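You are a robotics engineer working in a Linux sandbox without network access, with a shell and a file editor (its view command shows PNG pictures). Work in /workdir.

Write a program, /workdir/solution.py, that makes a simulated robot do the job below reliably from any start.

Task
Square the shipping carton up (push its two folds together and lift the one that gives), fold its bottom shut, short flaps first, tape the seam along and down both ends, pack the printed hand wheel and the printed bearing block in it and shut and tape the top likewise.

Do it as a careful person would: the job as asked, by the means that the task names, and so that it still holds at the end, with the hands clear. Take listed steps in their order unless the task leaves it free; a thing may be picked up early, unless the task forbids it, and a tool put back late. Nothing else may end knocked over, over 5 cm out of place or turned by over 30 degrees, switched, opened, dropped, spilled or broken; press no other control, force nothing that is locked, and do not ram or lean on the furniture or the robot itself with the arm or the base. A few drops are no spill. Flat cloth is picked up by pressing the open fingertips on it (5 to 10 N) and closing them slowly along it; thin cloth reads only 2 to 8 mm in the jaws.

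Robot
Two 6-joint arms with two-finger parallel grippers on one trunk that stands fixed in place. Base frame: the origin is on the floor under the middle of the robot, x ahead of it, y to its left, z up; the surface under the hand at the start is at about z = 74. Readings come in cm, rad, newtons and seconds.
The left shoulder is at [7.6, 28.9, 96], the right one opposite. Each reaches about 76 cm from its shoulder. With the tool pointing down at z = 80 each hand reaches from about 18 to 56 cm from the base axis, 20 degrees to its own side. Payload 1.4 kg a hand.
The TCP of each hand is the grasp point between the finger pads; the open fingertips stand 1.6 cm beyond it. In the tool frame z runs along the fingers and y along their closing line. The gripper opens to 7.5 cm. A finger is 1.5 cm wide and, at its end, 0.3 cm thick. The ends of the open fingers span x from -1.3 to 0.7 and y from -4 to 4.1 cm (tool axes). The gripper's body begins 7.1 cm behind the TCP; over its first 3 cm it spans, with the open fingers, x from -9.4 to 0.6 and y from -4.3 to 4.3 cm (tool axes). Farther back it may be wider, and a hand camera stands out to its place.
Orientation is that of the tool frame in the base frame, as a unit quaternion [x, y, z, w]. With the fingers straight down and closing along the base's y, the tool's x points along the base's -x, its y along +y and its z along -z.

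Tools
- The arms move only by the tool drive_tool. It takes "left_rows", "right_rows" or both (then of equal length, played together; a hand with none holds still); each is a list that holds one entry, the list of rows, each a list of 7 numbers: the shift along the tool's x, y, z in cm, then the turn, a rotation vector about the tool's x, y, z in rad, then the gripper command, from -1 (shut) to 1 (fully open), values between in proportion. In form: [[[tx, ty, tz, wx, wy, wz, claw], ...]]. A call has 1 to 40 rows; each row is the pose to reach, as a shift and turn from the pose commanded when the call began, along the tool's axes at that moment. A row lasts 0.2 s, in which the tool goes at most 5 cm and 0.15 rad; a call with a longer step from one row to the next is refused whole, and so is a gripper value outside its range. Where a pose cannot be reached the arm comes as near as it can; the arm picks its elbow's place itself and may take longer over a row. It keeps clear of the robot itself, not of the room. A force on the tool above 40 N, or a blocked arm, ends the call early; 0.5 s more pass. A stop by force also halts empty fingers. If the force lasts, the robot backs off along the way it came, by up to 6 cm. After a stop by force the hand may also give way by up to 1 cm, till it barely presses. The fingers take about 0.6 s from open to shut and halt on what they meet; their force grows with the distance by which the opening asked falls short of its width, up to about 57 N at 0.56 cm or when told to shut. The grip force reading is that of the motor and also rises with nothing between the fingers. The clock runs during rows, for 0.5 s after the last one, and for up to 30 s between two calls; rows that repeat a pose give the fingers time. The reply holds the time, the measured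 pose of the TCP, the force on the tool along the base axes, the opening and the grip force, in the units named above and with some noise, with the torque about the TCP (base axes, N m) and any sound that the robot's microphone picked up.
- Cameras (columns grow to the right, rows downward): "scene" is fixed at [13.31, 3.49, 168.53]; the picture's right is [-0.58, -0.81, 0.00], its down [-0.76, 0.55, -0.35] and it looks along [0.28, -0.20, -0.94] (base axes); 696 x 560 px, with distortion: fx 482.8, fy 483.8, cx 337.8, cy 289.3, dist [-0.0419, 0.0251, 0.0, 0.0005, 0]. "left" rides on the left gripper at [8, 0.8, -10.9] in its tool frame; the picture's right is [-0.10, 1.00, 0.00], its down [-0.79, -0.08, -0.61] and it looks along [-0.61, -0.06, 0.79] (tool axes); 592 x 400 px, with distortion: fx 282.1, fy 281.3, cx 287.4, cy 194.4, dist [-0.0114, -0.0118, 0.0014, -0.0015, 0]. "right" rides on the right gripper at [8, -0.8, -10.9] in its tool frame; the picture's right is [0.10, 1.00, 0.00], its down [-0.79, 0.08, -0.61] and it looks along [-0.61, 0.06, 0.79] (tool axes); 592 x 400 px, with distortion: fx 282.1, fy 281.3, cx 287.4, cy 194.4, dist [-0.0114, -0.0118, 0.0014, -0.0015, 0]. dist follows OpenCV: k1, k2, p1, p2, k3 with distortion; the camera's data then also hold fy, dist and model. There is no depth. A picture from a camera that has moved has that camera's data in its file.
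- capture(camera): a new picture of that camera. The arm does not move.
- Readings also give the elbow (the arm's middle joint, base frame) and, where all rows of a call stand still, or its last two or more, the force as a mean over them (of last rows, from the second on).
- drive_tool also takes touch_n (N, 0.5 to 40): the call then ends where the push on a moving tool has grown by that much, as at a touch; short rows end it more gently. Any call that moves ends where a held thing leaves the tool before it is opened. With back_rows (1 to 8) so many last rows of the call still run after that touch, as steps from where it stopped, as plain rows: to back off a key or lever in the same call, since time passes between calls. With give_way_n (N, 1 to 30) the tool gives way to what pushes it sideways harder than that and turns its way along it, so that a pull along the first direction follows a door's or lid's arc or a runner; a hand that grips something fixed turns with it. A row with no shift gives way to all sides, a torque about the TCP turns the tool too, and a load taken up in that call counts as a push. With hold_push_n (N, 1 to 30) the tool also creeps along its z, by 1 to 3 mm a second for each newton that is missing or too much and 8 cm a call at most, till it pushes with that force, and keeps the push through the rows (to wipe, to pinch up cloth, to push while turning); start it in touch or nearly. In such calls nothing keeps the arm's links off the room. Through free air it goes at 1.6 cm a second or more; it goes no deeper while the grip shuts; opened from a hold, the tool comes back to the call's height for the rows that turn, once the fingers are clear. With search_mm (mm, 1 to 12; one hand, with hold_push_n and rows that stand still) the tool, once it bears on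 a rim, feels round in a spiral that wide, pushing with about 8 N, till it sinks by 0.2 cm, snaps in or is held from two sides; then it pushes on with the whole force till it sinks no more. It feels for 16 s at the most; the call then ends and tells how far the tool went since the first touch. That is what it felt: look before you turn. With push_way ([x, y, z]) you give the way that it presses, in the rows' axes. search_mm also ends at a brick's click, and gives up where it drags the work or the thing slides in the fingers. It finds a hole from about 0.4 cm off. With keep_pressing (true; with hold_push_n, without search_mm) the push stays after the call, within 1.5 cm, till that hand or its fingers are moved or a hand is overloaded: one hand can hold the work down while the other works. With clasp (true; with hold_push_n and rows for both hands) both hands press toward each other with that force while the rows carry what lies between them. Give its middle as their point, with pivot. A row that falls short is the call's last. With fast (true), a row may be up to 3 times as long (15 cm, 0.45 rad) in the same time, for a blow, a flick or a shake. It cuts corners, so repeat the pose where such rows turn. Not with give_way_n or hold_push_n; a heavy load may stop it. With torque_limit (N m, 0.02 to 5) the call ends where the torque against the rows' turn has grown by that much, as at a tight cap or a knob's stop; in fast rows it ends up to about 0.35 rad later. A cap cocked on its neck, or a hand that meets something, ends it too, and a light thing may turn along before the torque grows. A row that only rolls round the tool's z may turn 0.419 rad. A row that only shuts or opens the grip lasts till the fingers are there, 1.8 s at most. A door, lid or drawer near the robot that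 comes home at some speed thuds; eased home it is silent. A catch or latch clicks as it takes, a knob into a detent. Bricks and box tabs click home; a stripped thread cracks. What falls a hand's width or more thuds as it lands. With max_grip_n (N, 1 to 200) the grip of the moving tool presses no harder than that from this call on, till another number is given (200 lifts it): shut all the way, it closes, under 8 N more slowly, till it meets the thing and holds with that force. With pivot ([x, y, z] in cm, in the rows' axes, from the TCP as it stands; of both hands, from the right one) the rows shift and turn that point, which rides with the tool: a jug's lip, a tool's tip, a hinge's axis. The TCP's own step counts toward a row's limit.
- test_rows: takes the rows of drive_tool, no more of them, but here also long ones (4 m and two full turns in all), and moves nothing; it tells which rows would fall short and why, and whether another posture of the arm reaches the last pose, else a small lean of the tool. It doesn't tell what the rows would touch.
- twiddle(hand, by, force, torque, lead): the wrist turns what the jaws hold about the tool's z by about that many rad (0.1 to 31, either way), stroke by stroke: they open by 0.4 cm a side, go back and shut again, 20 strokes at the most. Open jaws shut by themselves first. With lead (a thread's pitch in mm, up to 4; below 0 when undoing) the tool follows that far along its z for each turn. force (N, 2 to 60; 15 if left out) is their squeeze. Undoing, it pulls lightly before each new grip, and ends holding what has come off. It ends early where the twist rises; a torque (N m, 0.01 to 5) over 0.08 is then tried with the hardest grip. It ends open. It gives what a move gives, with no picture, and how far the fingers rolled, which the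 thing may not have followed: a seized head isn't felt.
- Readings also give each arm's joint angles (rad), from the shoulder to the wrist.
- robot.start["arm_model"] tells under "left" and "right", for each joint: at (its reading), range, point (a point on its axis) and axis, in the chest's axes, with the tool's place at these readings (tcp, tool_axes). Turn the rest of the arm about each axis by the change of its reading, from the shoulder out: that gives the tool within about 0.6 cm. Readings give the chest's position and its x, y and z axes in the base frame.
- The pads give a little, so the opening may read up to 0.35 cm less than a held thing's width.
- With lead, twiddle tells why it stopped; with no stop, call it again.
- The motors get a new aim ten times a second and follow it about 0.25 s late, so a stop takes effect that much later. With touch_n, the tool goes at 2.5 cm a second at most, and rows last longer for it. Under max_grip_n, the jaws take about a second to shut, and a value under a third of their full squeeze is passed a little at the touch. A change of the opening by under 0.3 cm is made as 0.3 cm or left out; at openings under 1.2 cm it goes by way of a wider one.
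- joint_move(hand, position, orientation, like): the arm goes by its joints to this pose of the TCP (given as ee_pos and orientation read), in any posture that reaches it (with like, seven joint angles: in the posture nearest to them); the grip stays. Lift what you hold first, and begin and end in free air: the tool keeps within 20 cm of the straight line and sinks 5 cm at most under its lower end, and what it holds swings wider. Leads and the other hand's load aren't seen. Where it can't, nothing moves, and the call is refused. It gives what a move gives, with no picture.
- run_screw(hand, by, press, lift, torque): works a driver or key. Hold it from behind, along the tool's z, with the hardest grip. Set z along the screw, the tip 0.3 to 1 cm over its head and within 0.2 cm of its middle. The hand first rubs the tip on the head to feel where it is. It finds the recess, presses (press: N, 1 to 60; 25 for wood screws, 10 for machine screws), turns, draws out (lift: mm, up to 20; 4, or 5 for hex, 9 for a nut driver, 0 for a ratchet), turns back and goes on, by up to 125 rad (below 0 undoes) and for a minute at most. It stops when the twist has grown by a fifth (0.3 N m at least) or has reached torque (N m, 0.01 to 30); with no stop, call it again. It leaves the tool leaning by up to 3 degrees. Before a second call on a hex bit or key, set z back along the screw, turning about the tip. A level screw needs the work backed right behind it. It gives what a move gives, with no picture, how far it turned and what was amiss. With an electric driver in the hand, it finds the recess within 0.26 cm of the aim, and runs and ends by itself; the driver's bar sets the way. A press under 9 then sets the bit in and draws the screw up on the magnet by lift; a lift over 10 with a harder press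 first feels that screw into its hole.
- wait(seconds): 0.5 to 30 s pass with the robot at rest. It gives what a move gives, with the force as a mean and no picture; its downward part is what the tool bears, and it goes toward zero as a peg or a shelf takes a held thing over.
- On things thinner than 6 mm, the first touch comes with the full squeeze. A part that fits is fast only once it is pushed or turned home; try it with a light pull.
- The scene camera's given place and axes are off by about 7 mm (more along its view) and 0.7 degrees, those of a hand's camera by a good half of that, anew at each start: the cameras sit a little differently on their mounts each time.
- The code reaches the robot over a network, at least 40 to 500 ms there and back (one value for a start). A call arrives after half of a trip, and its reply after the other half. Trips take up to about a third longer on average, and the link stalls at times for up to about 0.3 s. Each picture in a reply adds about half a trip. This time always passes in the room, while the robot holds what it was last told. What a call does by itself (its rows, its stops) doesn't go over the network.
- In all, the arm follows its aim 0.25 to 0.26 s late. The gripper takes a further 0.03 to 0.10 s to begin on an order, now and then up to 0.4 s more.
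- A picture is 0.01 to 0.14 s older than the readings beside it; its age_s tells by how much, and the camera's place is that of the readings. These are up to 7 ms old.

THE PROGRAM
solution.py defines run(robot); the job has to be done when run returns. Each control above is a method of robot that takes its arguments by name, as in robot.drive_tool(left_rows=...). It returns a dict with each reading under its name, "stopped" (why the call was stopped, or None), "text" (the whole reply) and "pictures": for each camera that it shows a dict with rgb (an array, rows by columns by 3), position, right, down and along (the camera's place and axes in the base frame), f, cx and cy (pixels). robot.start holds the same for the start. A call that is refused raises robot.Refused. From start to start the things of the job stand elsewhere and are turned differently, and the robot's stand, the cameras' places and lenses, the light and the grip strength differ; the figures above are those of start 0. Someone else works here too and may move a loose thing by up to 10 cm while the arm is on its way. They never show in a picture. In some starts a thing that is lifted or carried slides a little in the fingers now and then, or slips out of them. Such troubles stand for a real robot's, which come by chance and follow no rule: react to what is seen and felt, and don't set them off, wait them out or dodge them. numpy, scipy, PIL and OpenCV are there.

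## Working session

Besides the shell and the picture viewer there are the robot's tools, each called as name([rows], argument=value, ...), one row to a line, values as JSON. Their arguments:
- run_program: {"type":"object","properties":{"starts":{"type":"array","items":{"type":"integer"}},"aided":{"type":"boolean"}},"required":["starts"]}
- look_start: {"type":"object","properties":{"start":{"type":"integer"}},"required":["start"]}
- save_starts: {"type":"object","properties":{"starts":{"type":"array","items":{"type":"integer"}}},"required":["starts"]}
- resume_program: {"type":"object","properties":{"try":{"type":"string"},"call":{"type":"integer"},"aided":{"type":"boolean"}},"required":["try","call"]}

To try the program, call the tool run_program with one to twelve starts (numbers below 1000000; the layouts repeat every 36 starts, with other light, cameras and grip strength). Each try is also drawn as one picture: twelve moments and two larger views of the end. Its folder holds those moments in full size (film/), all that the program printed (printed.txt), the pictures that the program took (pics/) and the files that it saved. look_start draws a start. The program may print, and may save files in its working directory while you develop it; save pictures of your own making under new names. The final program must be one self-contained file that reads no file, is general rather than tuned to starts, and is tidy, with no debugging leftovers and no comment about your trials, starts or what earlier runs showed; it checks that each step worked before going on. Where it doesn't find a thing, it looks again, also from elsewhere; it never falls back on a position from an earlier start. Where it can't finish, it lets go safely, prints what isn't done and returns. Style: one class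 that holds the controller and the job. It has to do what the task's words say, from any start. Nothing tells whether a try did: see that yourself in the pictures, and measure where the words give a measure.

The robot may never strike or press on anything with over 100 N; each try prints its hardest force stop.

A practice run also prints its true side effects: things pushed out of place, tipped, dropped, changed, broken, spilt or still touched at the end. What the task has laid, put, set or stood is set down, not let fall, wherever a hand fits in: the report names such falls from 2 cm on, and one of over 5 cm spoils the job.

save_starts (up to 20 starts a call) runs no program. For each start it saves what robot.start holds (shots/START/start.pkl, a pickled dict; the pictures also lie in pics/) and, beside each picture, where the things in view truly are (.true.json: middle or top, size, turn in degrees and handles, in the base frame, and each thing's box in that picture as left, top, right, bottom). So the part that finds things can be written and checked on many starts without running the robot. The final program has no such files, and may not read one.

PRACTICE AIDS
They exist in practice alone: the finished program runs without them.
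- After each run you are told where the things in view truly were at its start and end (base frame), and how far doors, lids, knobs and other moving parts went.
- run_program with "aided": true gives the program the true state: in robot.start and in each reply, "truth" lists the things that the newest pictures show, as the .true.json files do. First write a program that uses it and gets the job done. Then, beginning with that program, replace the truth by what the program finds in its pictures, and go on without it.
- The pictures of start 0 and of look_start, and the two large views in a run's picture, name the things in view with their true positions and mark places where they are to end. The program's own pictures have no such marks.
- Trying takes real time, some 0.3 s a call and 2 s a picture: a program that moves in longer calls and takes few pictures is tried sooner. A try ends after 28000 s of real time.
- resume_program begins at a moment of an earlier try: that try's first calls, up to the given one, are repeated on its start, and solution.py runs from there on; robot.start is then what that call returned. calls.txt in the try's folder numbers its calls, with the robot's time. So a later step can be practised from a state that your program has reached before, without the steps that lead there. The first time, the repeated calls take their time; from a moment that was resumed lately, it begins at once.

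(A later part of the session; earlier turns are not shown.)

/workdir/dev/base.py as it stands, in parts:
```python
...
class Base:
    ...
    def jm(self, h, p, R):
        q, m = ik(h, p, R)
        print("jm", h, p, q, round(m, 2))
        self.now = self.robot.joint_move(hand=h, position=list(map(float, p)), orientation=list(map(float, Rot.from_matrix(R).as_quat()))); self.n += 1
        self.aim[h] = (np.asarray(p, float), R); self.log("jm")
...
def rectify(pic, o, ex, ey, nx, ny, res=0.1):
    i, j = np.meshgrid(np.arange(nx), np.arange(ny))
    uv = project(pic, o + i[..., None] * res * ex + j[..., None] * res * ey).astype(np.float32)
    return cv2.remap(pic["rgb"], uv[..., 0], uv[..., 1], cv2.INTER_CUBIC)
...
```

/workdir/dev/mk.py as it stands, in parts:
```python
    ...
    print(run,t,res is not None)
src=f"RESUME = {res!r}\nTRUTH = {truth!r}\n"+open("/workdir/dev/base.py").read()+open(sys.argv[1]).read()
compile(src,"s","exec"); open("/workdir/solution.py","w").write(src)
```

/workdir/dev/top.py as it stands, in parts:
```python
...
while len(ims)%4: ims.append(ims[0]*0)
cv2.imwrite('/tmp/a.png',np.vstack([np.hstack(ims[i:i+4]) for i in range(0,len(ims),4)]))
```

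run_program(starts=[4], aided=true)

```text
start 4: the program ran to its end; ended at 19 s after 9 calls; force stops 0; side effects: none; picture: runs/040_start4/film.png
truly, at the start (base frame, cm): shipping carton middle [44.4, -4.4, 74.2], turned -90.0 degrees; printed hand wheel middle [36.5, 17.6, 75.5], turned 164.0 degrees; shipping carton inside top [40.2, -4.4, 81.8], turned -90.0 degrees; printed bearing block middle [44.9, 16.7, 75.7], turned -101.0 degrees; shipping carton front bottom flap middle [35.8, -4.4, 74.2], turned to 0.0 degrees (shut 90.0, open 0.0); shipping carton left bottom flap middle [36.1, -1.4, 74.8], turned to 0.0 degrees (shut 90.0, open 0.0); shipping carton back bottom flap middle [35.9, -19.4, 75.1], turned to 0.0 degrees (shut 90.0, open 0.0); shipping carton left wall middle [44.4, -1.4, 74.8], turned to 2.0 degrees (shut 90.0, open 0.0); shipping carton back wall middle [44.5, -19.4, 75.1], turned to 178.0 degrees (shut 90.0, open 0.0); shipping carton left top flap middle [52.6, -1.3, 74.8], turned to 0.0 degrees (shut 90.0, open 0.0); shipping carton front top flap middle [53.0, -4.4, 74.2], turned to 0.0 degrees (shut 90.0, open 0.0); shipping carton back top flap middle [53.1, -19.3, 75.1], turned to 0.0 degrees (shut 90.0, open 0.0); red tape gun middle [43.6, -39.4, 76.9], turned 14.0 degrees
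truly, at the end (base frame, cm): shipping carton middle [44.4, -4.4, 74.2], turned -90.0 degrees; printed hand wheel middle [36.5, 17.6, 75.5], turned 164.0 degrees; shipping carton inside top [40.2, -4.4, 81.8], turned -90.0 degrees; printed bearing block middle [44.9, 16.7, 75.7], turned -101.0 degrees; shipping carton left wall middle [44.4, -1.4, 74.8], turned to 2.0 degrees (shut 90.0, open 0.0); shipping carton left top flap middle [52.6, -1.3, 74.8], turned to 0.0 degrees (shut 90.0, open 0.0); shipping carton front top flap middle [53.0, -4.4, 74.2], turned to 0.0 degrees (shut 90.0, open 0.0); shipping carton left bottom flap middle [36.1, -1.4, 74.8], turned to 0.0 degrees (shut 90.0, open 0.0); shipping carton front bottom flap middle [35.8, -4.4, 74.2], turned to 0.0 degrees (shut 90.0, open 0.0); shipping carton back wall middle [44.5, -19.4, 75.1], turned to 178.0 degrees (shut 90.0, open 0.0); shipping carton back top flap middle [53.1, -19.3, 75.1], turned to 0.0 degrees (shut 90.0, open 0.0); shipping carton back bottom flap middle [35.9, -19.4, 75.1], turned to 0.0 degrees (shut 90.0, open 0.0); carton leaflet middle [76.5, -12.0, 87.3], turned -91.0 degrees
truly, parts that move: shipping carton front bottom flap turns from 90 (shut) to 0 (open) degrees: 0 at the start, 0 to 0 on the way, 0 at the end; shipping carton left bottom flap turns from 90 (shut) to 0 (open) degrees: 0 at the start, 0 to 0 on the way, 0 at the end; shipping carton back bottom flap turns from 90 (shut) to 0 (open) degrees: 0 at the start, 0 to 0 on the way, 0 at the end; shipping carton left wall turns from 90 (shut) to 0 (open) degrees: 2 at the start, 2 to 2 on the way, 2 at the end; shipping carton back wall turns from 90 (shut) to 0 (open) degrees: 178 at the start, 178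 to 178 on the way, 178 at the end; shipping carton left top flap turns from 90 (shut) to 0 (open) degrees: 0 at the start, 0 to 0 on the way, 0 at the end; shipping carton front top flap turns from 90 (shut) to 0 (open) degrees: 0 at the start, 0 to 0 on the way, 0 at the end; shipping carton back top flap turns from 90 (shut) to 0 (open) degrees: 0 at the start, 0 to 0 on the way, 0 at the end
[1]  t=3.8 
    l p=[ 29.94  59.85 103.85] e=[-0.06 -0.15 -0.15] er=[-0.4  0.1  0.2] F=[ 0.3 -3.3 -1.7] w=7.49 g=0.0
      truth: C@[44.4, -4.4, 74.2] y-90.0 t0 lW=2 bW=178 f_b=0 l_b=0 b_b=0 l_t=0 f_t=0 b_t=0 red tape gun@[43.6, -39.4, 76.9] y14.0 t0
side 1.2727284410676583 [45.7   4.91 92.88]
[2]  t=6.5 
    r p=[45.81  4.8  93.1 ] e=[ 0.11 -0.11  0.22] er=[-0.3 -0.1 -0.3] F=[ 0.8 -0.1  1.6] w=0.0 g=34.0
      truth: C@[44.4, -4.4, 74.2] y-90.0 t0 lW=2 bW=178 l_b=0 f_b=0 b_b=0 l_t=0 f_t=0 b_t=0
[3] shot scene
front 0.35535480100614625 [42.15  3.88 91.01]
[4]  t=10.6 
    r p=[42.17  3.81 90.97] e=[ 0.02 -0.07 -0.04] er=[-0.1 -0.3  0.2] F=[-3.  -1.7 -0.9] w=7.49 g=0.0
      truth: C@[44.4, -4.4, 74.2] y-90.0 t0 lW=2 bW=178 l_b=0 f_b=0 b_b=0 l_t=0 f_t=0 b_t=0 red tape gun@[43.6, -39.4, 76.9] y14.0 t0
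[5] shot scene
front 0.35535480100614625 [42.15  3.88 91.01]
[6]  t=12.8 
    r p=[42.18  3.88 91.02] e=[ 0.03 -0.    0.01] er=[-0.1 -0.3 -0.1] F=[-0.7 -0.8  0.5] w=0.0 g=38.1
      truth: C@[44.4, -4.4, 74.2] y-90.0 t0 lW=2 bW=178 l_b=0 f_b=0 b_b=0 l_t=0 f_t=0 b_t=0 red tape gun@[43.6, -39.4, 76.9] y14.0 t0
[7] shot scene
back 0.9927865913201317 [47.15  4.93 94.38]
[8]  t=19.3 
    r p=[46.94  4.91 94.37] e=[-0.21 -0.02 -0.01] er=[-0.   0.2  0.1] F=[ 0.9  2.  -0.9] w=3.79 g=0.0
      truth: C@[44.4, -4.4, 74.2] y-90.0 t0 lW=2 bW=178 l_b=0 f_b=0 b_b=0 l_t=0 f_t=0 b_t=0
[9] shot scene
```

```bash
cd /workdir; cat > /tmp/t.py <<'EOF'
RESUME=None
exec(open('/workdir/dev/base.py').read())
ims=[]
for name,claw,pic,(p,R) in pickle.load(open('runs/040_start4/hand.pkl','rb')):
    for a in ('position','right','down','along'): pic[a]=np.array(pic[a])
    res=.06; ax=R[:,0] if name=="side" else R[:,1]
    o=p-15*ax-30*R[:,2]+(0 if name=="side" else -4*R[:,0])
    im=np.clip(255*(rectify(pic,o,ax,R[:,2],500,580,res)/255.)**.6,0,255).astype(np.uint8)[:,:,::-1].copy()
    for k in range(-14,15,2):
        x=int((k+15)/res); cv2.line(im,(x,0),(x,580 if k%4==0 else 8),(0,0,255) if k==0 else (255,160,0),1); cv2.putText(im,str(k),(x-8,20),0,.4,(0,0,255))
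    for k in range(-28,5,2):
        y=int((k+30)/res); cv2.line(im,(0,y),(500 if k%4==0 else 8,y),(0,0,255) if k==0 else (255,160,0),1); cv2.putText(im,str(k),(8,y+4),0,.4,(0,0,255))
    ims.append(im)
cv2.imwrite('/tmp/a.png',np.hstack(ims))
EOF
python3 /tmp/t.py
```

```text
(no output)
```

View /tmp/a.png

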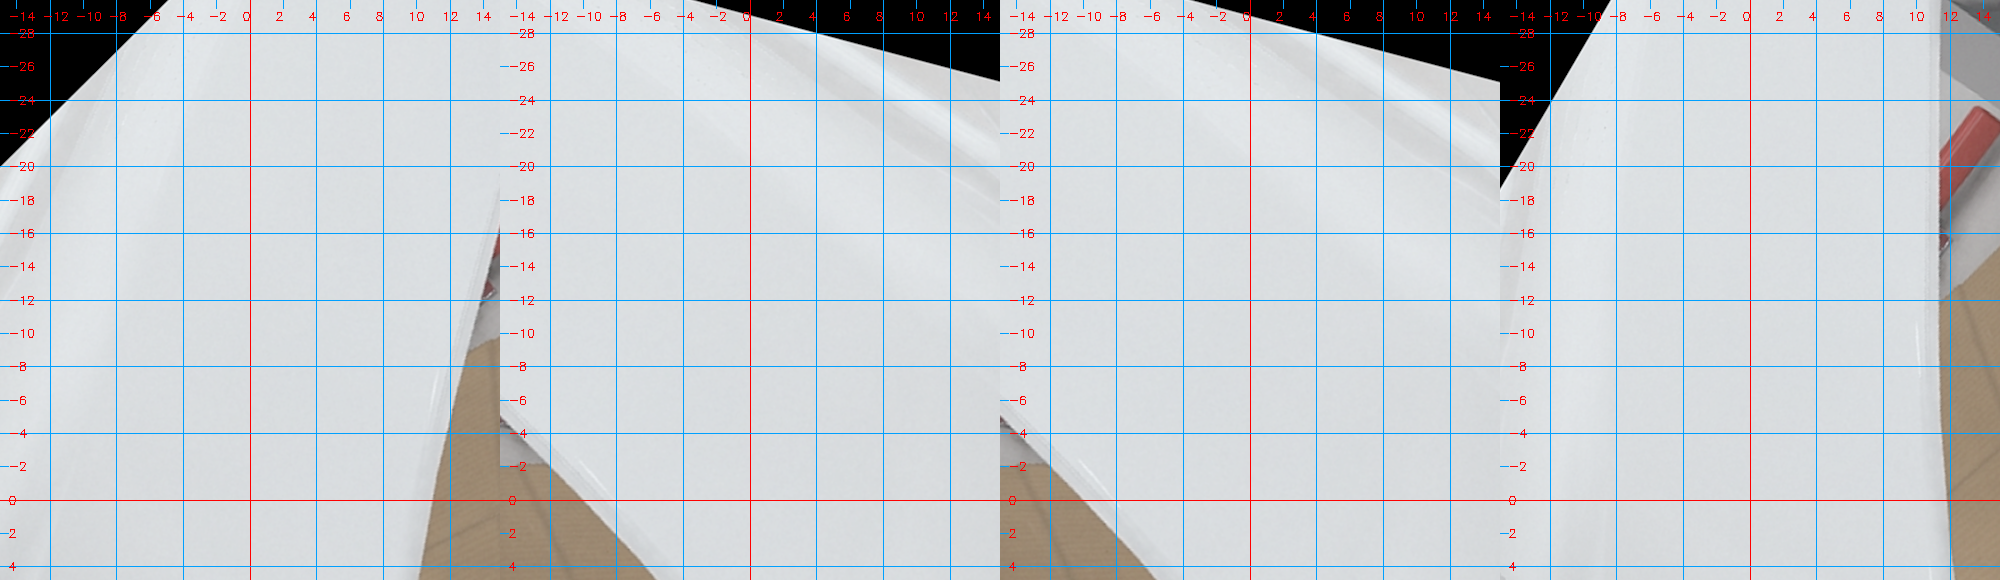

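run_program(starts=[33], aided=true)

```text
start 33: the program ran to its end; ended at 20 s after 9 calls; force stops 0; side effects: none; picture: runs/041_start33/film.png
truly, at the start (base frame, cm): shipping carton middle [35.1, 2.4, 74.2], turned -77.0 degrees; printed hand wheel middle [36.1, 21.6, 75.5], turned 172.0 degrees; shipping carton inside top [31.0, 1.4, 81.8], turned -77.0 degrees; printed bearing block middle [46.0, 24.4, 75.7], turned 140.0 degrees; shipping carton front bottom flap middle [26.7, 0.4, 74.2], turned to 0.0 degrees (shut 90.0, open 0.0); shipping carton left bottom flap middle [26.4, 3.4, 74.8], turned to 0.0 degrees (shut 90.0, open 0.0); shipping carton back bottom flap middle [30.1, -14.2, 75.1], turned to 0.0 degrees (shut 90.0, open 0.0); shipping carton left wall middle [34.5, 5.3, 74.8], turned to 2.0 degrees (shut 90.0, open 0.0); shipping carton back wall middle [38.5, -12.2, 75.1], turned to 178.0 degrees (shut 90.0, open 0.0); shipping carton left top flap middle [42.5, 7.2, 74.8], turned to 0.0 degrees (shut 90.0, open 0.0); shipping carton front top flap middle [43.5, 4.3, 74.2], turned to 0.0 degrees (shut 90.0, open 0.0); shipping carton back top flap middle [46.9, -10.3, 75.1], turned to 0.0 degrees (shut 90.0, open 0.0); carton leaflet middle [65.8, 1.4, 87.3], turned -100.0 degrees; red tape gun middle [38.7, -41.5, 76.9], turned 9.0 degrees
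truly, at the end (base frame, cm): shipping carton middle [35.1, 2.4, 74.2], turned -77.0 degrees; printed hand wheel middle [36.1, 21.6, 75.5], turned 172.0 degrees; shipping carton inside top [31.0, 1.4, 81.8], turned -77.0 degrees; printed bearing block middle [46.0, 24.4, 75.7], turned 140.0 degrees; shipping carton left top flap middle [42.5, 7.2, 74.8], turned to 0.0 degrees (shut 90.0, open 0.0); shipping carton front top flap middle [43.5, 4.3, 74.2], turned to 0.0 degrees (shut 90.0, open 0.0); shipping carton left wall middle [34.5, 5.3, 74.8], turned to 2.0 degrees (shut 90.0, open 0.0); carton leaflet middle [65.8, 1.4, 87.3], turned -100.0 degrees; shipping carton back top flap middle [46.9, -10.3, 75.1], turned to 0.0 degrees (shut 90.0, open 0.0); shipping carton left bottom flap middle [26.4, 3.4, 74.8], turned to 0.0 degrees (shut 90.0, open 0.0); shipping carton front bottom flap middle [26.7, 0.4, 74.2], turned to 0.0 degrees (shut 90.0, open 0.0); shipping carton back wall middle [38.5, -12.2, 75.1], turned to 178.0 degrees (shut 90.0, open 0.0); shipping carton back bottom flap middle [30.1, -14.2, 75.1], turned to 0.0 degrees (shut 90.0, open 0.0)
truly, parts that move: shipping carton front bottom flap turns from 90 (shut) to 0 (open) degrees: 0 at the start, 0 to 0 on the way, 0 at the end; shipping carton left bottom flap turns from 90 (shut) to 0 (open) degrees: 0 at the start, 0 to 0 on the way, 0 at the end; shipping carton back bottom flap turns from 90 (shut) to 0 (open) degrees: 0 at the start, 0 to 0 on the way, 0 at the end; shipping carton left wall turns from 90 (shut) to 0 (open) degrees: 2 at the start, 2 to 2 on the way, 2 at the end; shipping carton back wall turns from 90 (shut) to 0 (open) degrees: 178 at the start, 178 to 178 on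 the way, 178 at the end; shipping carton left top flap turns from 90 (shut) to 0 (open) degrees: 0 at the start, 0 to 0 on the way, 0 at the end; shipping carton front top flap turns from 90 (shut) to 0 (open) degrees: 0 at the start, 0 to 0 on the way, 0 at the end; shipping carton back top flap turns from 90 (shut) to 0 (open) degrees: 0 at the start, 0 to 0 on the way, 0 at the end
[1]  t=3.2 
    l p=[ 29.9   60.05 104.05] e=[-0.1   0.05  0.05] er=[0.1 0.1 0. ] F=[0.7 2.6 1.6] w=7.51 g=0.0
      truth: C@[35.1, 2.4, 74.2] y-77.0 t0 lW=2 bW=178 f_b=0 l_b=0 b_b=0 l_t=0 f_t=0 b_t=0 red tape gun@[38.7, -41.5, 76.9] y9.0 t0
side 0.8075376203346213 [44.31  7.43 96.12]
[2]  t=6.8 
    r p=[44.33  7.44 96.1 ] e=[ 0.02  0.01 -0.02] er=[-0.3 -0.3 -0.1] F=[ 0.5 -1.   0.6] w=0.0 g=39.6
      truth: C@[35.1, 2.4, 74.2] y-77.0 t0 lW=2 bW=178 l_b=0 f_b=0 b_b=0 l_t=0 f_t=0 b_t=0
[3] shot scene
front 0.4372351576813981 [38.56  6.24 94.36]
[4]  t=10.9 
    r p=[38.51  6.22 94.27] e=[-0.05 -0.02 -0.09] er=[-0.4 -0.   0.1] F=[-2.7 -1.4  0.5] w=7.51 g=0.0
      truth: C@[35.1, 2.4, 74.2] y-77.0 t0 lW=2 bW=178 l_b=0 f_b=0 b_b=0 l_t=0 f_t=0 b_t=0
[5] shot scene
front 0.4372351576813981 [38.56  6.24 94.36]
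[6]  t=13.2 
    r p=[38.51  6.24 94.33] e=[-0.05 -0.   -0.03] er=[-0.4 -0.   0.1] F=[0.5 1.1 0.2] w=0.0 g=42.0
      truth: C@[35.1, 2.4, 74.2] y-77.0 t0 lW=2 bW=178 l_b=0 f_b=0 b_b=0 l_t=0 f_t=0 b_t=0
[7] shot scene
back 0.918348496817087 [44.31  7.43 96.12]
[8]  t=19.6 
    r p=[44.32  7.44 96.05] e=[ 0.01  0.01 -0.07] er=[-0.3  0.7  0.1] F=[ 1.2  0.5 -1.5] w=3.8 g=0.0
      truth: C@[35.1, 2.4, 74.2] y-77.0 t0 lW=2 bW=178 l_b=0 f_b=0 b_b=0 l_t=0 f_t=0 b_t=0
[9] shot scene
```

```bash
cd /workdir; sed -i 's/040_start4/041_start33/' /tmp/t.py; python3 /tmp/t.py
```

```text
(no output)
```

View /tmp/a.png

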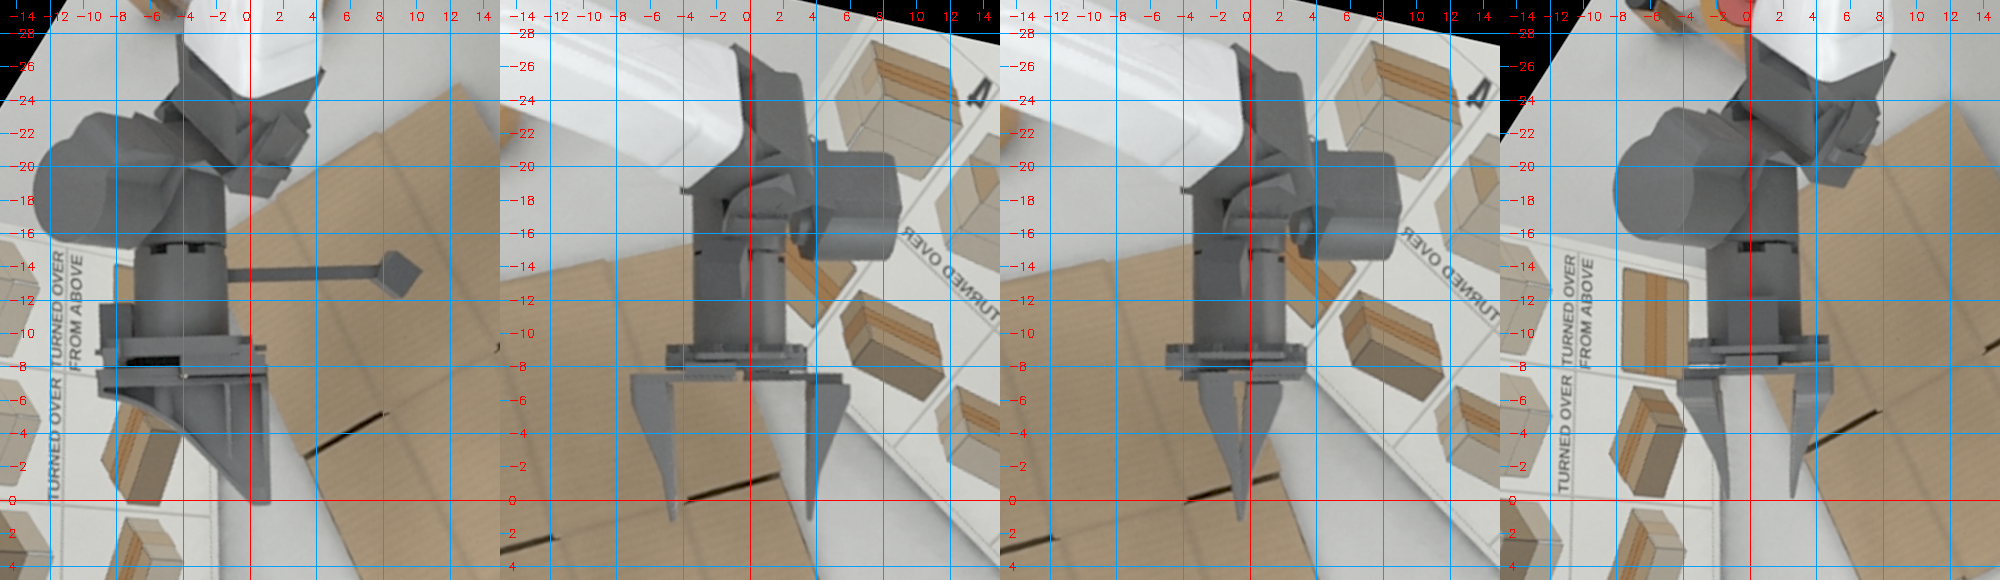

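```bash
cd /workdir; cat dev/e2c.py; grep -l "a=130\|a=135" runs/*/printed.txt; tail -45 runs/021*/solution.py | head -60; grep -v "truth" runs/021*/printed.txt | cut -c1-150 | head -70
```

```text
def run(robot):
    b = Base(robot)
    RL = Rx(-35) @ Ry(-15) @ DOWN; RR = Rx(35) @ Ry(-15) @ DOWN
    pl = V(42.7,5.7,76.2); 
    b.aim["left"] = lean("left",(pl,RL),V(0,-14,1))[:2]
    def pr(a, r=15.3): return V(42.3,-16.5-r*np.cos(np.radians(a)),75.9+r*np.sin(np.radians(a)))
    b.aim["right"] = lean("right",(V(42.3,-31.6,78.8),RR),V(0,12,0))[:2]
    def step(a, F):
        f = unit(V(0,5.7,76.2)-pr(a)*V(0,1,1))*F
        b.path({"left":[lean("left",(pl,RL,-1),-f*V(0,1,0))],"right":[lean("right",(pr(a),RR,-1),f)]}, speed=1, hold=2, tag=f"a={a}")
    for a,F in [(15,8),(25,5),(35,4),(45,3),(60,2),(70,2)]: step(a,F)
    b.shot("scene")
    b.go("right", pr(60,19), speed=1, hold=3)
    b.go("right", pr(40,22), speed=1, hold=3)
    b.go("right", b.aim["right"][0]+V(0,-3,5), speed=1, hold=3)
    b.now=robot.wait(seconds=10); b.log()
    b.shot("scene")
runs/010_start27/printed.txt
runs/020_start27/printed.txt
def rectify(pic, o, ex, ey, nx, ny, res=0.1):
    i, j = np.meshgrid(np.arange(nx), np.arange(ny))
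    uv = project(pic, o + i[..., None] * res * ex + j[..., None] * res * ey).astype(np.float32)
    return cv2.remap(pic["rgb"], uv[..., 0], uv[..., 1], cv2.INTER_CUBIC)
def loadpic(f):
    import json
    p = {k: (np.array(v) if isinstance(v, list) else v) for k, v in json.load(open(f[:-4] + ".json")).items()}
    p["rgb"] = cv2.imread(f)[:, :, ::-1].copy(); return p
ROLLER = V(14.15, -5.05, 0)
def grip_frame(phi): return Ry(-phi) @ DOWN
def gun_R(az, delta): return Rz(az) @ Ry(delta) @ Rx(90)
def gun_tool(roller, G, grip, phi): return (np.asarray(roller, float) + G @ (grip - ROLLER), G @ grip_frame(phi))
def gun_cmd(roller, G, grip, phi, F=(0, 0, 0)):
    p, R = gun_tool(roller, G, grip, phi); W = V(0, 0, 4.3); F = np.asarray(F, float)
    T = np.cross(G @ (V(1.5, 0, 0) - grip) / 100, W) + np.cross(G @ (ROLLER - grip) / 100, F)
    return lean("right", (p, R), W + F, T)
def roller_of(pose, grip, phi):
    G = pose[1] @ grip_frame(phi).T
    return pose[0] + G @ (ROLLER - grip)
def clasp_R(h, th, al=50, sgn=-1):
    s = SIDE[h]
    return Ry(th) @ frame(V(np.cos(np.radians(al)), -s * np.sin(np.radians(al)), 0), y=V(0, 0, sgn * s))
def clasp(c, yaw, th, gap, F=0, claw=0.4, al=50):
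    out = {}
    for h in HANDS:
        n = Rz(yaw) @ V(0, SIDE[h], 0)
        pose = at(c + n * (10.85 + gap), Rz(yaw) @ clasp_R(h, th, al), claw, off=V(0.3, 0, 1.6))
        out[h] = lean(h, pose, -n * F + V(0, 0, 0.5 * (F > 0)), np.cross(pose[1] @ TIP / 100, -n * F))
    return out
def seq(l): return {h: [d[h] for d in l] for h in l[0]}
def box_centre(b):
    return np.mean([b.truth["shipping carton " + n]["centre"] for n in ("left wall", "right wall")], 0)
def pinch(c, yaw, th, claw, al=0, half=10.7):
    return {h: (c + Rz(yaw) @ V(0, SIDE[h] * half, 0), Rz(yaw) @ Ry(th) @ Rz(-SIDE[h] * al) @ Ry(-90) @ DOWN, claw) for h in HANDS}
def flap_R(yaw, th, sgn): return Rz(yaw) @ Ry(th) @ frame((1, 0, 0), x=(0, sgn, 0))
def C(b, n): return np.array(b.truth["shipping carton " + n]["centre"])
def run(robot):
    b = Base(robot)
    RR = Rx(35) @ Ry(-15) @ DOWN
    def pr(a, r=15.3): return V(42.3,-16.5-r*np.cos(np.radians(a)),75.9+r*np.sin(np.radians(a)))
    b.now=robot.wait(seconds=30); b.log()
    b.now=robot.wait(seconds=30); b.log()
    b.path({"right":[(pr(a,14),RR) for a in (120,110,100,90)]+[(pr(80,16),RR),(pr(70,19),RR),(pr(60,23),RR)]}, speed=1, hold=3)
    b.go("left", b.aim["left"][0]+V(0,5,5))
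    b.now=robot.wait(seconds=30); b.log()
[0]  t=73.6 
    l p=[42.75  6.57 75.78] e=[0.   0.02 0.01] er=[-0.3 -0.1 -0.2] F=[ 1.9  7.4 -0.3] w=0.0 g=44.2
    r p=[42.3  -8.3  87.59] e=[0.02 0.08 0.  ] er=[-0.  -0.   0.1] F=[ -2.3 -15.8  16.5] w=0.0 g=44.7
[0]  t=104.2 
    l p=[42.75  6.57 75.79] e=[0.   0.02 0.02] er=[-0.4  0.  -0.2] F=[ 1.9  7.9 -1.7] w=0.0 g=44.4
    r p=[42.33 -8.29 87.59] e=[0.05 0.09 0.  ] er=[ 0.1 -0.1 -0. ] F=[ -1.6 -14.3  17.1] w=0.0 g=44.7
[1]  t=110.6 
    r p=[ 42.51 -27.16  95.07] e=[ 0.21  0.84 -0.75] er=[ 0.8 -0.3  0.3] F=[-2.7  0.3 -0.2] w=0.0 g=44.2
[2]  t=111.8 
    l p=[42.55 11.22 80.81] e=[-0.2  -0.33  0.04] er=[-0.2 -1.7 -2. ] F=[-0.4  0.6 -2.3] w=0.0 g=44.7
[2]  t=142.4 
    l p=[42.6  11.22 80.87] e=[-0.15 -0.33  0.1 ] er=[-0.4 -1.7 -2. ] F=[-0.4  0.1 -1.2] w=0.0 g=44.8
    r p=[ 42.54 -27.18  95.07] e=[ 0.24  0.82 -0.75] er=[ 0.9 -0.3  0.4] F=[-0.1  0.2  0.2] w=0.0 g=44.4
```

```bash
cd /workdir; cat dev/e2b.py dev/e2.py | cut -c1-220; for r in 007 008 009 010 020; do echo == $r; cut -c1-170 runs/$r*/printed.txt | grep -v "^\[.*shot" | head -40; done 2>/dev/null | head -120
```

```text
def run(robot):
    b = Base(robot)
    RL = Rx(-35) @ Ry(-15) @ DOWN; RR = Rx(35) @ Ry(-15) @ DOWN
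    pl, pr = b.pose("left")[0], b.pose("right")[0]
    pl = pl + V(0,-.3,-.2); pr = pr + V(0,.3,-.2)
    for F, dz in [(6,0),(8,1),(8,2.5),(11,2.5),(14,2.5),(17,2.5),(20,2.5),(23,2.5)]:
        f = V(0,F,0)+V(0,0,-F*dz/36)
        b.path({"left":[lean("left",(pl,RL,-1),-f)],"right":[lean("right",(pr+V(0,0,dz),RR,-1),f)]}, speed=0.4, hold=2)
    b.shot("scene"); b.shot("right"); b.shot("left")
def run(robot):
    b = Base(robot)
    b.swing({"left": (V(30,45,96), DOWN), "right": (V(30,-55,96), DOWN)})
    b.shot("scene")
    cx, yl = 43.2, 5.0
    RL = Rx(-35) @ DOWN @ np.eye(3); RR = Rx(35) @ DOWN
    RL = Rx(-35) @ Ry(-15) @ DOWN; RR = Rx(35) @ Ry(-15) @ DOWN
    print(RL[:,2], RR[:,2])
    b.swing({"left": at(V(cx,yl+1.5,86),RL,-1), "right": at(V(cx,yl-37.5,86),RR,-1)})
    b.path({"left": [at(V(cx,yl+1.5,76),RL)], "right": [at(V(cx,yl-37.5,76),RR)]},hold=1)
    b.go("left", *at(V(cx,yl+1.5,72.5),RL), speed=0.3, touch_n=4)
    zl = (b.pose("left")[0]+RL@TIP)[2]
    print(b.now["text"])
    b.go("right", *at(V(cx,yl-37.5,72.5),RR), speed=0.3, touch_n=4)
    zr = (b.pose("right")[0]+RR@TIP)[2]
    print(zl, zr)
    b.path({"left": [at(V(cx,yl+1.5,zl+.3),RL),at(V(cx,yl+0.3,zl+.3),RL)], "right": [at(V(cx,yl-37.5,zr+.3),RR),at(V(cx,yl-36.3,zr+.3),RR)]},hold=1,speed=0.5)
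    b.shot("scene"); b.shot("right")
    for dy, dz in [(0.5,0),(1,0),(1.5,0.3),(1.8,1),(2,2),(2.3,3.5),(2.6,5)]:
        b.go("right", *at(V(cx,yl-36.3+dy,zr+.3+dz),RR), speed=0.4, hold=1)
        b.log("", ["left"])
        b.tell(b.now["truth"])
    b.shot("scene")
== 007
[1]  t=15.5 
    l p=[42.5   6.02 76.06] e=[ 0.    0.67 -0.52] er=[2.2 0.1 0.5] F=[-1.2  4.5  1.9] w=0.0 g=44.1
    r p=[ 42.69 -32.22  76.2 ] e=[ 0.25 -0.79 -0.33] er=[-2.8 -0.3  0. ] F=[-0.6 -5.6  0.4] w=0.0 g=44.7
      truth: C@[43.3, -5.6, 74.2] y-90.0 t0 lW=2 rW=2 bW=178 l_b=0 r_b=-0 f_b=0 b_b=0 l_t=0 f_t=0 b_t=0 red tape gun@[46.6, -44.1, 76.9] y10.0 t0
[2]  t=17.1 
    l p=[42.62  5.84 76.04] e=[ 0.12  1.39 -0.84] er=[4.2 0.4 1.3] F=[-1.2 10.4  6.8] w=0.0 g=44.1
    r p=[ 42.86 -32.14  76.11] e=[ 0.42 -1.61 -0.72] er=[-5.3 -1.2  0.1] F=[-1.7 -8.4  2.3] w=0.0 g=44.0
      truth: C@[43.4, -5.7, 74.2] y-89.0 t0 lW=2 rW=2 bW=178 l_b=0 r_b=-0 b_b=0 f_b=0 l_t=0 f_t=0 b_t=0 red tape gun@[46.6, -44.1, 76.9] y10.0 t0
[3]  t=18.7 
    l p=[43.15  5.65 75.98] e=[ 0.65  2.1  -1.2 ] er=[ 6.3 -0.5  2.5] F=[ 0.3 16.3  9. ] w=0.0 g=45.2
    r p=[ 43.02 -32.02  76.08] e=[ 0.58 -2.39 -1.05] er=[-7.8 -1.7  0.1] F=[ -0.2 -15.4   4.9] w=0.0 g=44.4
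      truth: C@[43.4, -5.8, 74.2] y-89.0 t0 lW=2 rW=2 bW=178 r_b=-0 l_b=0 b_b=0 f_b=0 l_t=0 f_t=0 b_t=0 red tape gun@[46.6, -44.1, 76.9] y10.0 t0
[4]  t=20.3 
    l p=[43.77  5.52 75.92] e=[ 1.27  2.87 -1.56] er=[ 8.4 -1.7  3.8] F=[-0.7 21.6 14.4] w=0.0 g=44.7
    r p=[ 43.12 -31.9   76.05] e=[ 0.68 -3.17 -1.38] er=[-10.2  -1.7  -0.1] F=[ -2.5 -19.7   8.5] w=0.0 g=44.2
      truth: C@[43.4, -5.8, 74.2] y-89.0 t0 lW=2 rW=2 bW=178 r_b=-0 l_b=0 b_b=0 f_b=0 l_t=0 f_t=0 b_t=0 red tape gun@[46.6, -44.1, 76.9] y10.0 t0
[5]  t=21.7 STOP stopped in row 5 (left hand): the force on the tool passed its limit at 44 N (the readings are from after the 
    l p=[44.09  5.83 75.88] e=[ 1.59  4.08 -1.9 ] er=[11.4 -2.   5.3] F=[-0.6  3.7  4.4] w=0.0 g=44.4
    r p=[ 43.36 -32.57  75.79] e=[ 0.92 -4.74 -1.94] er=[-15.2  -2.4   0.2] F=[-1.7 -1.6  3. ] w=0.0 g=44.2 stops so far: 1, the hardest at 44 N
      truth: C@[43.4, -6.0, 74.2] y-89.0 t0 lW=2 rW=2 bW=178 r_b=-0 l_b=0 b_b=0 f_b=0 l_t=0 f_t=0 b_t=0 red tape gun@[46.6, -44.1, 76.9] y10.0 t0
[6]  t=24.7 STOP stopped in row 13 (left hand): the force on the tool passed its limit at 41 N (the readings are from after the
    l p=[44.17  5.51 75.9 ] e=[ 1.67  4.66 -2.18] er=[13.  -1.9  5.9] F=[1.1 1.1 2.9] w=0.0 g=44.4
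    r p=[ 44.02 -32.77  75.47] e=[ 1.58 -5.84 -2.56] er=[-18.7  -4.5  -0.5] F=[ 0.5 -4.8  5. ] w=0.0 g=44.7 stops so far: 2, the hardest at 44 N
      truth: C@[43.7, -6.4, 74.2] y-88.0 t0 rW=2 lW=2 bW=178 r_b=-0 l_b=0 b_b=0 f_b=0 l_t=0 f_t=0 b_t=0 red tape gun@[46.7, -44.2, 76.9] y9.0 t0
[7]  t=28.1 STOP stopped in row 14 (left hand): the force on the tool passed its limit at 49 N (the readings are from after the
    l p=[44.21  5.45 75.82] e=[ 1.71  5.5  -2.56] er=[14.5 -1.7  6.4] F=[-1.5  8.   7.2] w=0.0 g=44.6
    r p=[ 44.05 -32.8   75.44] e=[ 1.61 -6.77 -2.89] er=[-21.2  -4.7  -0.7] F=[-3.4 -4.2  5. ] w=0.0 g=44.7 stops so far: 3, the hardest at 49 N
      truth: C@[43.7, -6.4, 74.2] y-88.0 t0 rW=2 lW=2 bW=178 r_b=-0 l_b=0 b_b=0 f_b=0 l_t=0 f_t=0 b_t=0 red tape gun@[46.7, -44.2, 76.9] y9.0 t0
== 008
[1]  t=15.9 
    l p=[42.64  5.99 76.09] e=[ 0.02  1.36 -0.99] er=[4.  0.5 1.3] F=[-2.1  8.1  2.2] w=0.0 g=44.9
    r p=[ 42.4  -32.01  76.15] e=[ 0.52 -1.47 -0.68] er=[-4.9 -1.4  0.1] F=[ 2.  -9.   3.1] w=0.0 g=43.9
      truth: C@[43.5, -5.6, 74.2] y-90.0 t0 lW=2 rW=2 bW=178 l_b=0 r_b=-0 f_b=0 b_b=0 l_t=0 b_t=0 f_t=0 red tape gun@[46.6, -44.1, 76.9] y10.0 t0
[2]  t=17.7 
    l p=[42.72  5.88 76.14] e=[ 0.06  1.71 -1.32] er=[5.5 0.4 1.7] F=[-0.7  8.2  2.2] w=0.0 g=44.5
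    r p=[ 42.35 -32.01  77.03] e=[ 0.64 -1.92 -1.06] er=[-6.4 -1.8  0.3] F=[-0.8 -6.6  0.2] w=0.0 g=44.7
      truth: C@[43.5, -5.6, 74.4] y-90.0 t1 lW=2 rW=2 bW=178 l_b=0 r_b=-0 f_b=0 b_b=0 l_t=0 f_t=0 b_t=0 red tape gun@[46.6, -44.1, 76.9] y10.0 t0
[3]  t=19.5 
    l p=[42.7   5.83 76.15] e=[ 0.01  1.71 -1.37] er=[5.7 0.6 1.6] F=[-2.6 10.8  1.9] w=0.0 g=44.7
    r p=[ 42.31 -31.95  78.48] e=[ 0.6  -1.82 -1.07] er=[-6.3 -1.6  0.3] F=[ -0.5 -10.2  -1.6] w=0.0 g=44.4
      truth: C@[43.5, -5.7, 74.8] y-91.0 t3 lW=2 rW=2 bW=178 l_b=0 r_b=-0 f_b=0 b_b=0 l_t=0 f_t=0 b_t=0 red tape gun@[46.6, -44.1, 76.9] y10.0 t0
[4]  t=21.1 
    l p=[42.68  5.8  76.2 ] e=[-0.03  2.32 -1.88] er=[7.7 0.9 2.4] F=[-1.8 10.8 -0.5] w=0.0 g=44.5
    r p=[ 42.32 -31.84  78.63] e=[ 0.87 -2.38 -1.36] er=[-8.1 -2.2  0.5] F=[  1.2 -10.9  -0.3] w=0.0 g=43.8
      truth: C@[43.4, -5.7, 74.6] y-90.0 t2 lW=6 rW=6 bW=174 l_b=0 r_b=-0 f_b=0 b_b=0 l_t=0 f_t=0 b_t=0 red tape gun@[46.6, -44.1, 76.9] y10.0 t0
[5]  t=22.7 
    l p=[42.68  5.71 76.22] e=[-0.02  2.85 -2.44] er=[9.3 1.2 3.2] F=[-0.9 13.7 -0.1] w=0.0 g=44.5
    r p=[ 42.18 -31.66  78.84] e=[ 0.99 -2.85 -1.61] er=[-9.7 -2.9  0.9] F=[ -1.9 -11.7   1.6] w=0.0 g=45.0
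      truth: C@[43.2, -5.7, 74.2] y-90.0 t0 lW=12 rW=12 bW=168 l_b=0 r_b=-0 b_b=0 f_b=0 l_t=0 f_t=0 b_t=0 red tape gun@[46.6, -44.1, 76.9] y10.0 t0
[6]  t=24.3 
    l p=[42.73  5.65 76.25] e=[ 0.06  3.38 -3.  ] er=[11.   1.   3.9] F=[-1.6 16.6  0. ] w=0.0 g=44.2
    r p=[ 42.16 -31.57  78.85] e=[ 1.21 -3.39 -2.09] er=[-11.6  -3.9   0.9] F=[ -2.3 -14.3   2.9] w=0.0 g=44.5
      truth: C@[43.2, -5.7, 74.2] y-90.0 t0 lW=12 rW=12 bW=168 l_b=0 r_b=-0 b_b=0 f_b=0 l_t=0 f_t=0 b_t=0 red tape gun@[46.6, -44.1, 76.9] y10.0 t0
[7]  t=25.9 
    l p=[42.79  5.53 76.32] e=[ 0.17  3.83 -3.53] er=[13.   1.3  4.7] F=[ 0.1 18.8  0. ] w=0.0 g=44.4
    r p=[ 42.11 -31.43  78.89] e=[ 1.4  -3.86 -2.56] er=[-13.7  -4.6   1.3] F=[ -1.4 -18.5   2.4] w=0.0 g=44.6
      truth: C@[43.2, -5.7, 74.2] y-90.0 t0 lW=12 rW=12 bW=168 l_b=0 r_b=-0 b_b=0 f_b=0 l_t=0 f_t=0 b_t=0 red tape gun@[46.6, -44.1, 76.9] y10.0 t0
[8]  t=27.4 
    l p=[42.96  5.5  76.36] e=[ 0.42  4.35 -4.1 ] er=[14.5  1.   5.8] F=[ 0.4 21.4 -0.8] w=0.0 g=44.0
    r p=[ 41.95 -31.37  78.96] e=[ 1.46 -4.39 -3.02] er=[-15.4  -5.2   1.3] F=[  0.2 -22.    2.4] w=0.0 g=44.4
      truth: C@[43.3, -5.7, 74.2] y-91.0 t0 lW=13 rW=13 bW=167 l_b=0 r_b=-0 b_b=0 f_b=0 l_t=0 f_t=0 b_t=0 red tape gun@[46.6, -44.1, 76.9] y10.0 t0
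== 009
[1] a=15 t=24.1 
    l p=[42.51  5.95 76.01] e=[-0.32  1.98 -1.5 ] er=[5.3 0.7 1.7] F=[ 2.4  8.2 -0.4] w=0.0 g=44.0
    r p=[ 42.29 -31.45  79.61] e=[ 0.71 -2.   -1.24] er=[-5.3 -1.4  0.4] F=[ 0.6 -9.8 -0.8] w=0.0 g=44.2
      truth: C@[43.2, -5.6, 74.2] y-90.0 t0 lW=14 rW=14 bW=166 l_b=0 r_b=-0 f_b=0 b_b=0 l_t=0 f_t=0 b_t=0 red tape gun@[46.6, -44.1, 76.9] y10.0 t0
[2] a=25 t=25.6 
    l p=[42.6   6.14 75.99] e=[-0.2   1.53 -1.01] er=[3.9 0.7 1.3] F=[-0.8  6.7  1.9] w=0.0 g=44.0
    r p=[ 42.45 -31.03  81.84] e=[ 0.59 -1.75 -1.07] er=[-4.1 -0.8  0.3] F=[-0.3 -8.3 -0.9] w=0.0 g=44.7
      truth: C@[43.2, -5.5, 74.9] y-90.0 t4 lW=14 rW=14 bW=166 l_b=0 r_b=-0 f_b=0 b_b=0 l_t=0 f_t=0 b_t=0 red tape gun@[46.6, -44.1, 76.9] y10.0 t0
[3] a=35 t=27.2 
    l p=[42.62  6.18 75.95] e=[-0.16  1.34 -0.88] er=[3.6 0.8 1.1] F=[-2.   6.6  3.4] w=0.0 g=43.9
    r p=[ 42.74 -30.45  83.93] e=[ 0.78 -2.22 -1.13] er=[-5.3 -1.5  0. ] F=[  0.2 -10.    0.9] w=0.0 g=44.2
      truth: C@[43.3, -5.4, 75.5] y-89.0 t7 lW=15 rW=15 bW=165 l_b=0 r_b=-0 f_b=0 b_b=0 l_t=0 f_t=0 b_t=0 red tape gun@[46.6, -44.1, 76.9] y10.0 t0
[4] a=45 t=28.8 
    l p=[42.64  6.23 75.95] e=[-0.13  1.17 -0.71] er=[2.8 0.6 0.9] F=[0.6 4.6 1.1] w=0.0 g=44.4
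    r p=[ 42.39 -27.75  86.39] e=[ 0.33 -0.98 -0.57] er=[-1.6  0.2 -0. ] F=[ 1.  -2.5  0.3] w=0.0 g=44.5
      truth: C@[43.9, -5.5, 74.3] y-92.0 t1 lW=43 rW=43 bW=137 l_b=0 r_b=-0 f_b=0 b_b=0 l_t=0 b_t=0 f_t=0 red tape gun@[46.6, -44.1, 76.9] y10.0 t0
[5] a=60 t=30.6 
    l p=[42.62  6.23 75.91] e=[-0.12  0.94 -0.58] er=[2.2 0.4 0.9] F=[-1.3  5.4  3.6] w=0.0 g=44.7
    r p=[ 42.45 -24.42  89.  ] e=[ 0.29 -0.58 -0.27] er=[-0.2  0.4 -0.1] F=[ 0.8 -2.3  0.4] w=0.0 g=44.5
      truth: C@[43.8, -5.6, 74.3] y-92.0 t0 lW=60 rW=60 bW=120 l_b=0 r_b=-0 f_b=0 b_b=0 l_t=0 b_t=0 f_t=0 red tape gun@[46.6, -44.1, 76.9] y10.0 t0
[6] a=70 t=32.2 
    l p=[42.62  6.23 75.91] e=[-0.12  0.93 -0.57] er=[2.  0.4 0.8] F=[-1.2  6.1  3.8] w=0.0 g=44.6
    r p=[ 42.44 -22.02  90.17] e=[ 0.27 -0.56 -0.2 ] er=[ 0.2  0.5 -0.2] F=[ 0.6 -2.  -0.4] w=0.0 g=44.5
      truth: C@[43.8, -5.7, 74.3] y-93.0 t1 lW=70 rW=70 bW=110 l_b=0 r_b=-0 f_b=0 b_b=0 l_t=0 b_t=0 f_t=0 red tape gun@[46.6, -44.1, 76.9] y10.0 t0
[8]  t=34.5 
    r p=[ 42.51 -26.27  92.3 ] e=[ 0.21 -0.27 -0.05] er=[ 0.9  0.8 -0.4] F=[-2.1  1.5  0.3] w=0.0 g=44.0
      truth: C@[43.8, -6.3, 74.2] y-92.0 t0 lW=19 bW=161 rW=19 l_b=-0 f_b=0 b_b=0 r_b=-0 l_t=-0 b_t=0 r_t=-0 red tape gun@[46.6, -44.1, 76.9] y10.0 t0
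[9]  t=37.3 
    r p=[ 42.42 -33.63  89.78] e=[ 0.12 -0.28 -0.26] er=[ 0.9  0.9 -0.3] F=[-2.   1.2 -0.1] w=0.0 g=44.4
      truth: C@[43.8, -6.3, 74.2] y-92.0 t0 lW=19 rW=19 bW=161 l_b=-0 f_b=0 r_b=-0 b_b=0 l_t=-0 r_t=-0 b_t=0 red tape gun@[46.6, -44.1, 76.9] y10.0 t0
[10]  t=39.7 
    r p=[ 42.41 -36.74  94.81] e=[ 0.11 -0.39 -0.23] er=[ 0.8  0.9 -0.4] F=[-2.   1.6  0.2] w=0.0 g=44.6
      truth: C@[43.8, -6.3, 74.2] y-92.0 t0 lW=19 rW=19 bW=161 l_b=-0 f_b=0 r_b=-0 b_b=0 l_t=-0 r_t=-0 b_t=0 red tape gun@[46.6, -44.1, 76.9] y10.0 t0
[10]  t=50.2 
    l p=[42.5   5.64 76.16] e=[-0.24  0.34 -0.32] er=[0.7 0.2 0.1] F=[1.1 0.7 0.5] w=0.0 g=44.5
    r p=[ 42.43 -36.75  94.81] e=[ 0.13 -0.4  -0.23] er=[ 0.8  0.9 -0.4] F=[-0.6  1.2 -0.7] w=0.0 g=44.7
      truth: C@[43.8, -6.3, 74.2] y-92.0 t0 lW=19 rW=19 bW=161 l_b=-0 f_b=0 r_b=-0 b_b=0 l_t=-0 r_t=-0 b_t=0 red tape gun@[46.6, -44.1, 76.9] y10.0 t0
== 010
[1]  t=33.4 
    l p=[42.74  6.58 75.75] e=[ 0.04  0.52 -0.19] er=[0.8 0.3 0.7] F=[-0.8  6.4  5. ] w=0.0 g=44.3
      truth: C@[43.8, -5.8, 74.3] y-93.0 t0 lW=71 rW=71 bW=109 l_b=0 r_b=-0 f_b=0 b_b=0 l_t=0 b_t=0 f_t=0 red tape gun@[46.6, -44.1, 76.9] y10.0 t0
[2] a=80 t=35.0 
    r p=[ 42.46 -19.43  90.76] e=[ 0.28 -0.56  0.02] er=[ 1.   1.  -0.4] F=[ 2.  -2.1  0.2] w=0.0 g=44.6
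      truth: C@[43.8, -5.9, 74.3] y-93.0 t0 lW=82 rW=82 bW=98 l_b=0 r_b=-0 f_b=0 b_b=0 l_t=0 b_t=0 f_t=0 red tape gun@[46.6, -44.1, 76.9] y10.0 t0
[3] a=90 t=36.6 
    r p=[ 42.55 -16.49  90.93] e=[ 0.36 -0.19  0.48] er=[ 2.4  0.5 -0.2] F=[ 1.3 -2.6  3. ] w=0.0 g=44.2
      truth: C@[43.8, -5.9, 74.3] y-93.0 t1 lW=93 rW=93 bW=87 l_b=0 r_b=-0 f_b=0 b_b=0 l_t=0 b_t=0 f_t=0 red tape gun@[46.6, -44.1, 76.9] y10.0 t0
[4] a=100 t=38.1 
    r p=[ 42.43 -13.81  90.63] e=[0.24 0.09 0.91] er=[3.4 0.7 0. ] F=[-0.2 -0.8  4.1] w=0.0 g=44.6
      truth: C@[43.8, -5.9, 74.3] y-93.0 t1 lW=104 rW=104 bW=76 l_b=0 r_b=-0 f_b=-0 b_b=0 l_t=0 b_t=0 f_t=0 red tape gun@[46.6, -44.1, 76.9] y10.0 t0
[5] a=110 t=39.7 
    r p=[ 42.42 -11.36  89.99] e=[0.22 0.2  0.92] er=[3.6 0.6 0.2] F=[ 0.  -0.6  4.5] w=0.0 g=44.8
      truth: C@[43.8, -5.9, 74.3] y-93.0 t1 lW=114 rW=114 bW=66 l_b=0 r_b=-0 f_b=-0 b_b=0 l_t=0 b_t=0 f_t=0 red tape gun@[46.6, -44.1, 76.9] y10.0 t0
[6] a=120 t=41.3 
    r p=[42.48 -9.51 88.73] e=[ 0.28 -0.14  0.71] er=[ 2.4  0.8 -0.2] F=[-1.  -3.1  2. ] w=0.0 g=44.3
      truth: C@[43.7, -7.0, 74.7] y-94.0 t3 lW=127 rW=127 bW=53 l_b=0 r_b=-0 b_b=0 f_b=0 l_t=0 b_t=0 f_t=0 red tape gun@[46.6, -44.1, 76.9] y10.0 t0
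[7] a=130 t=42.9 
```

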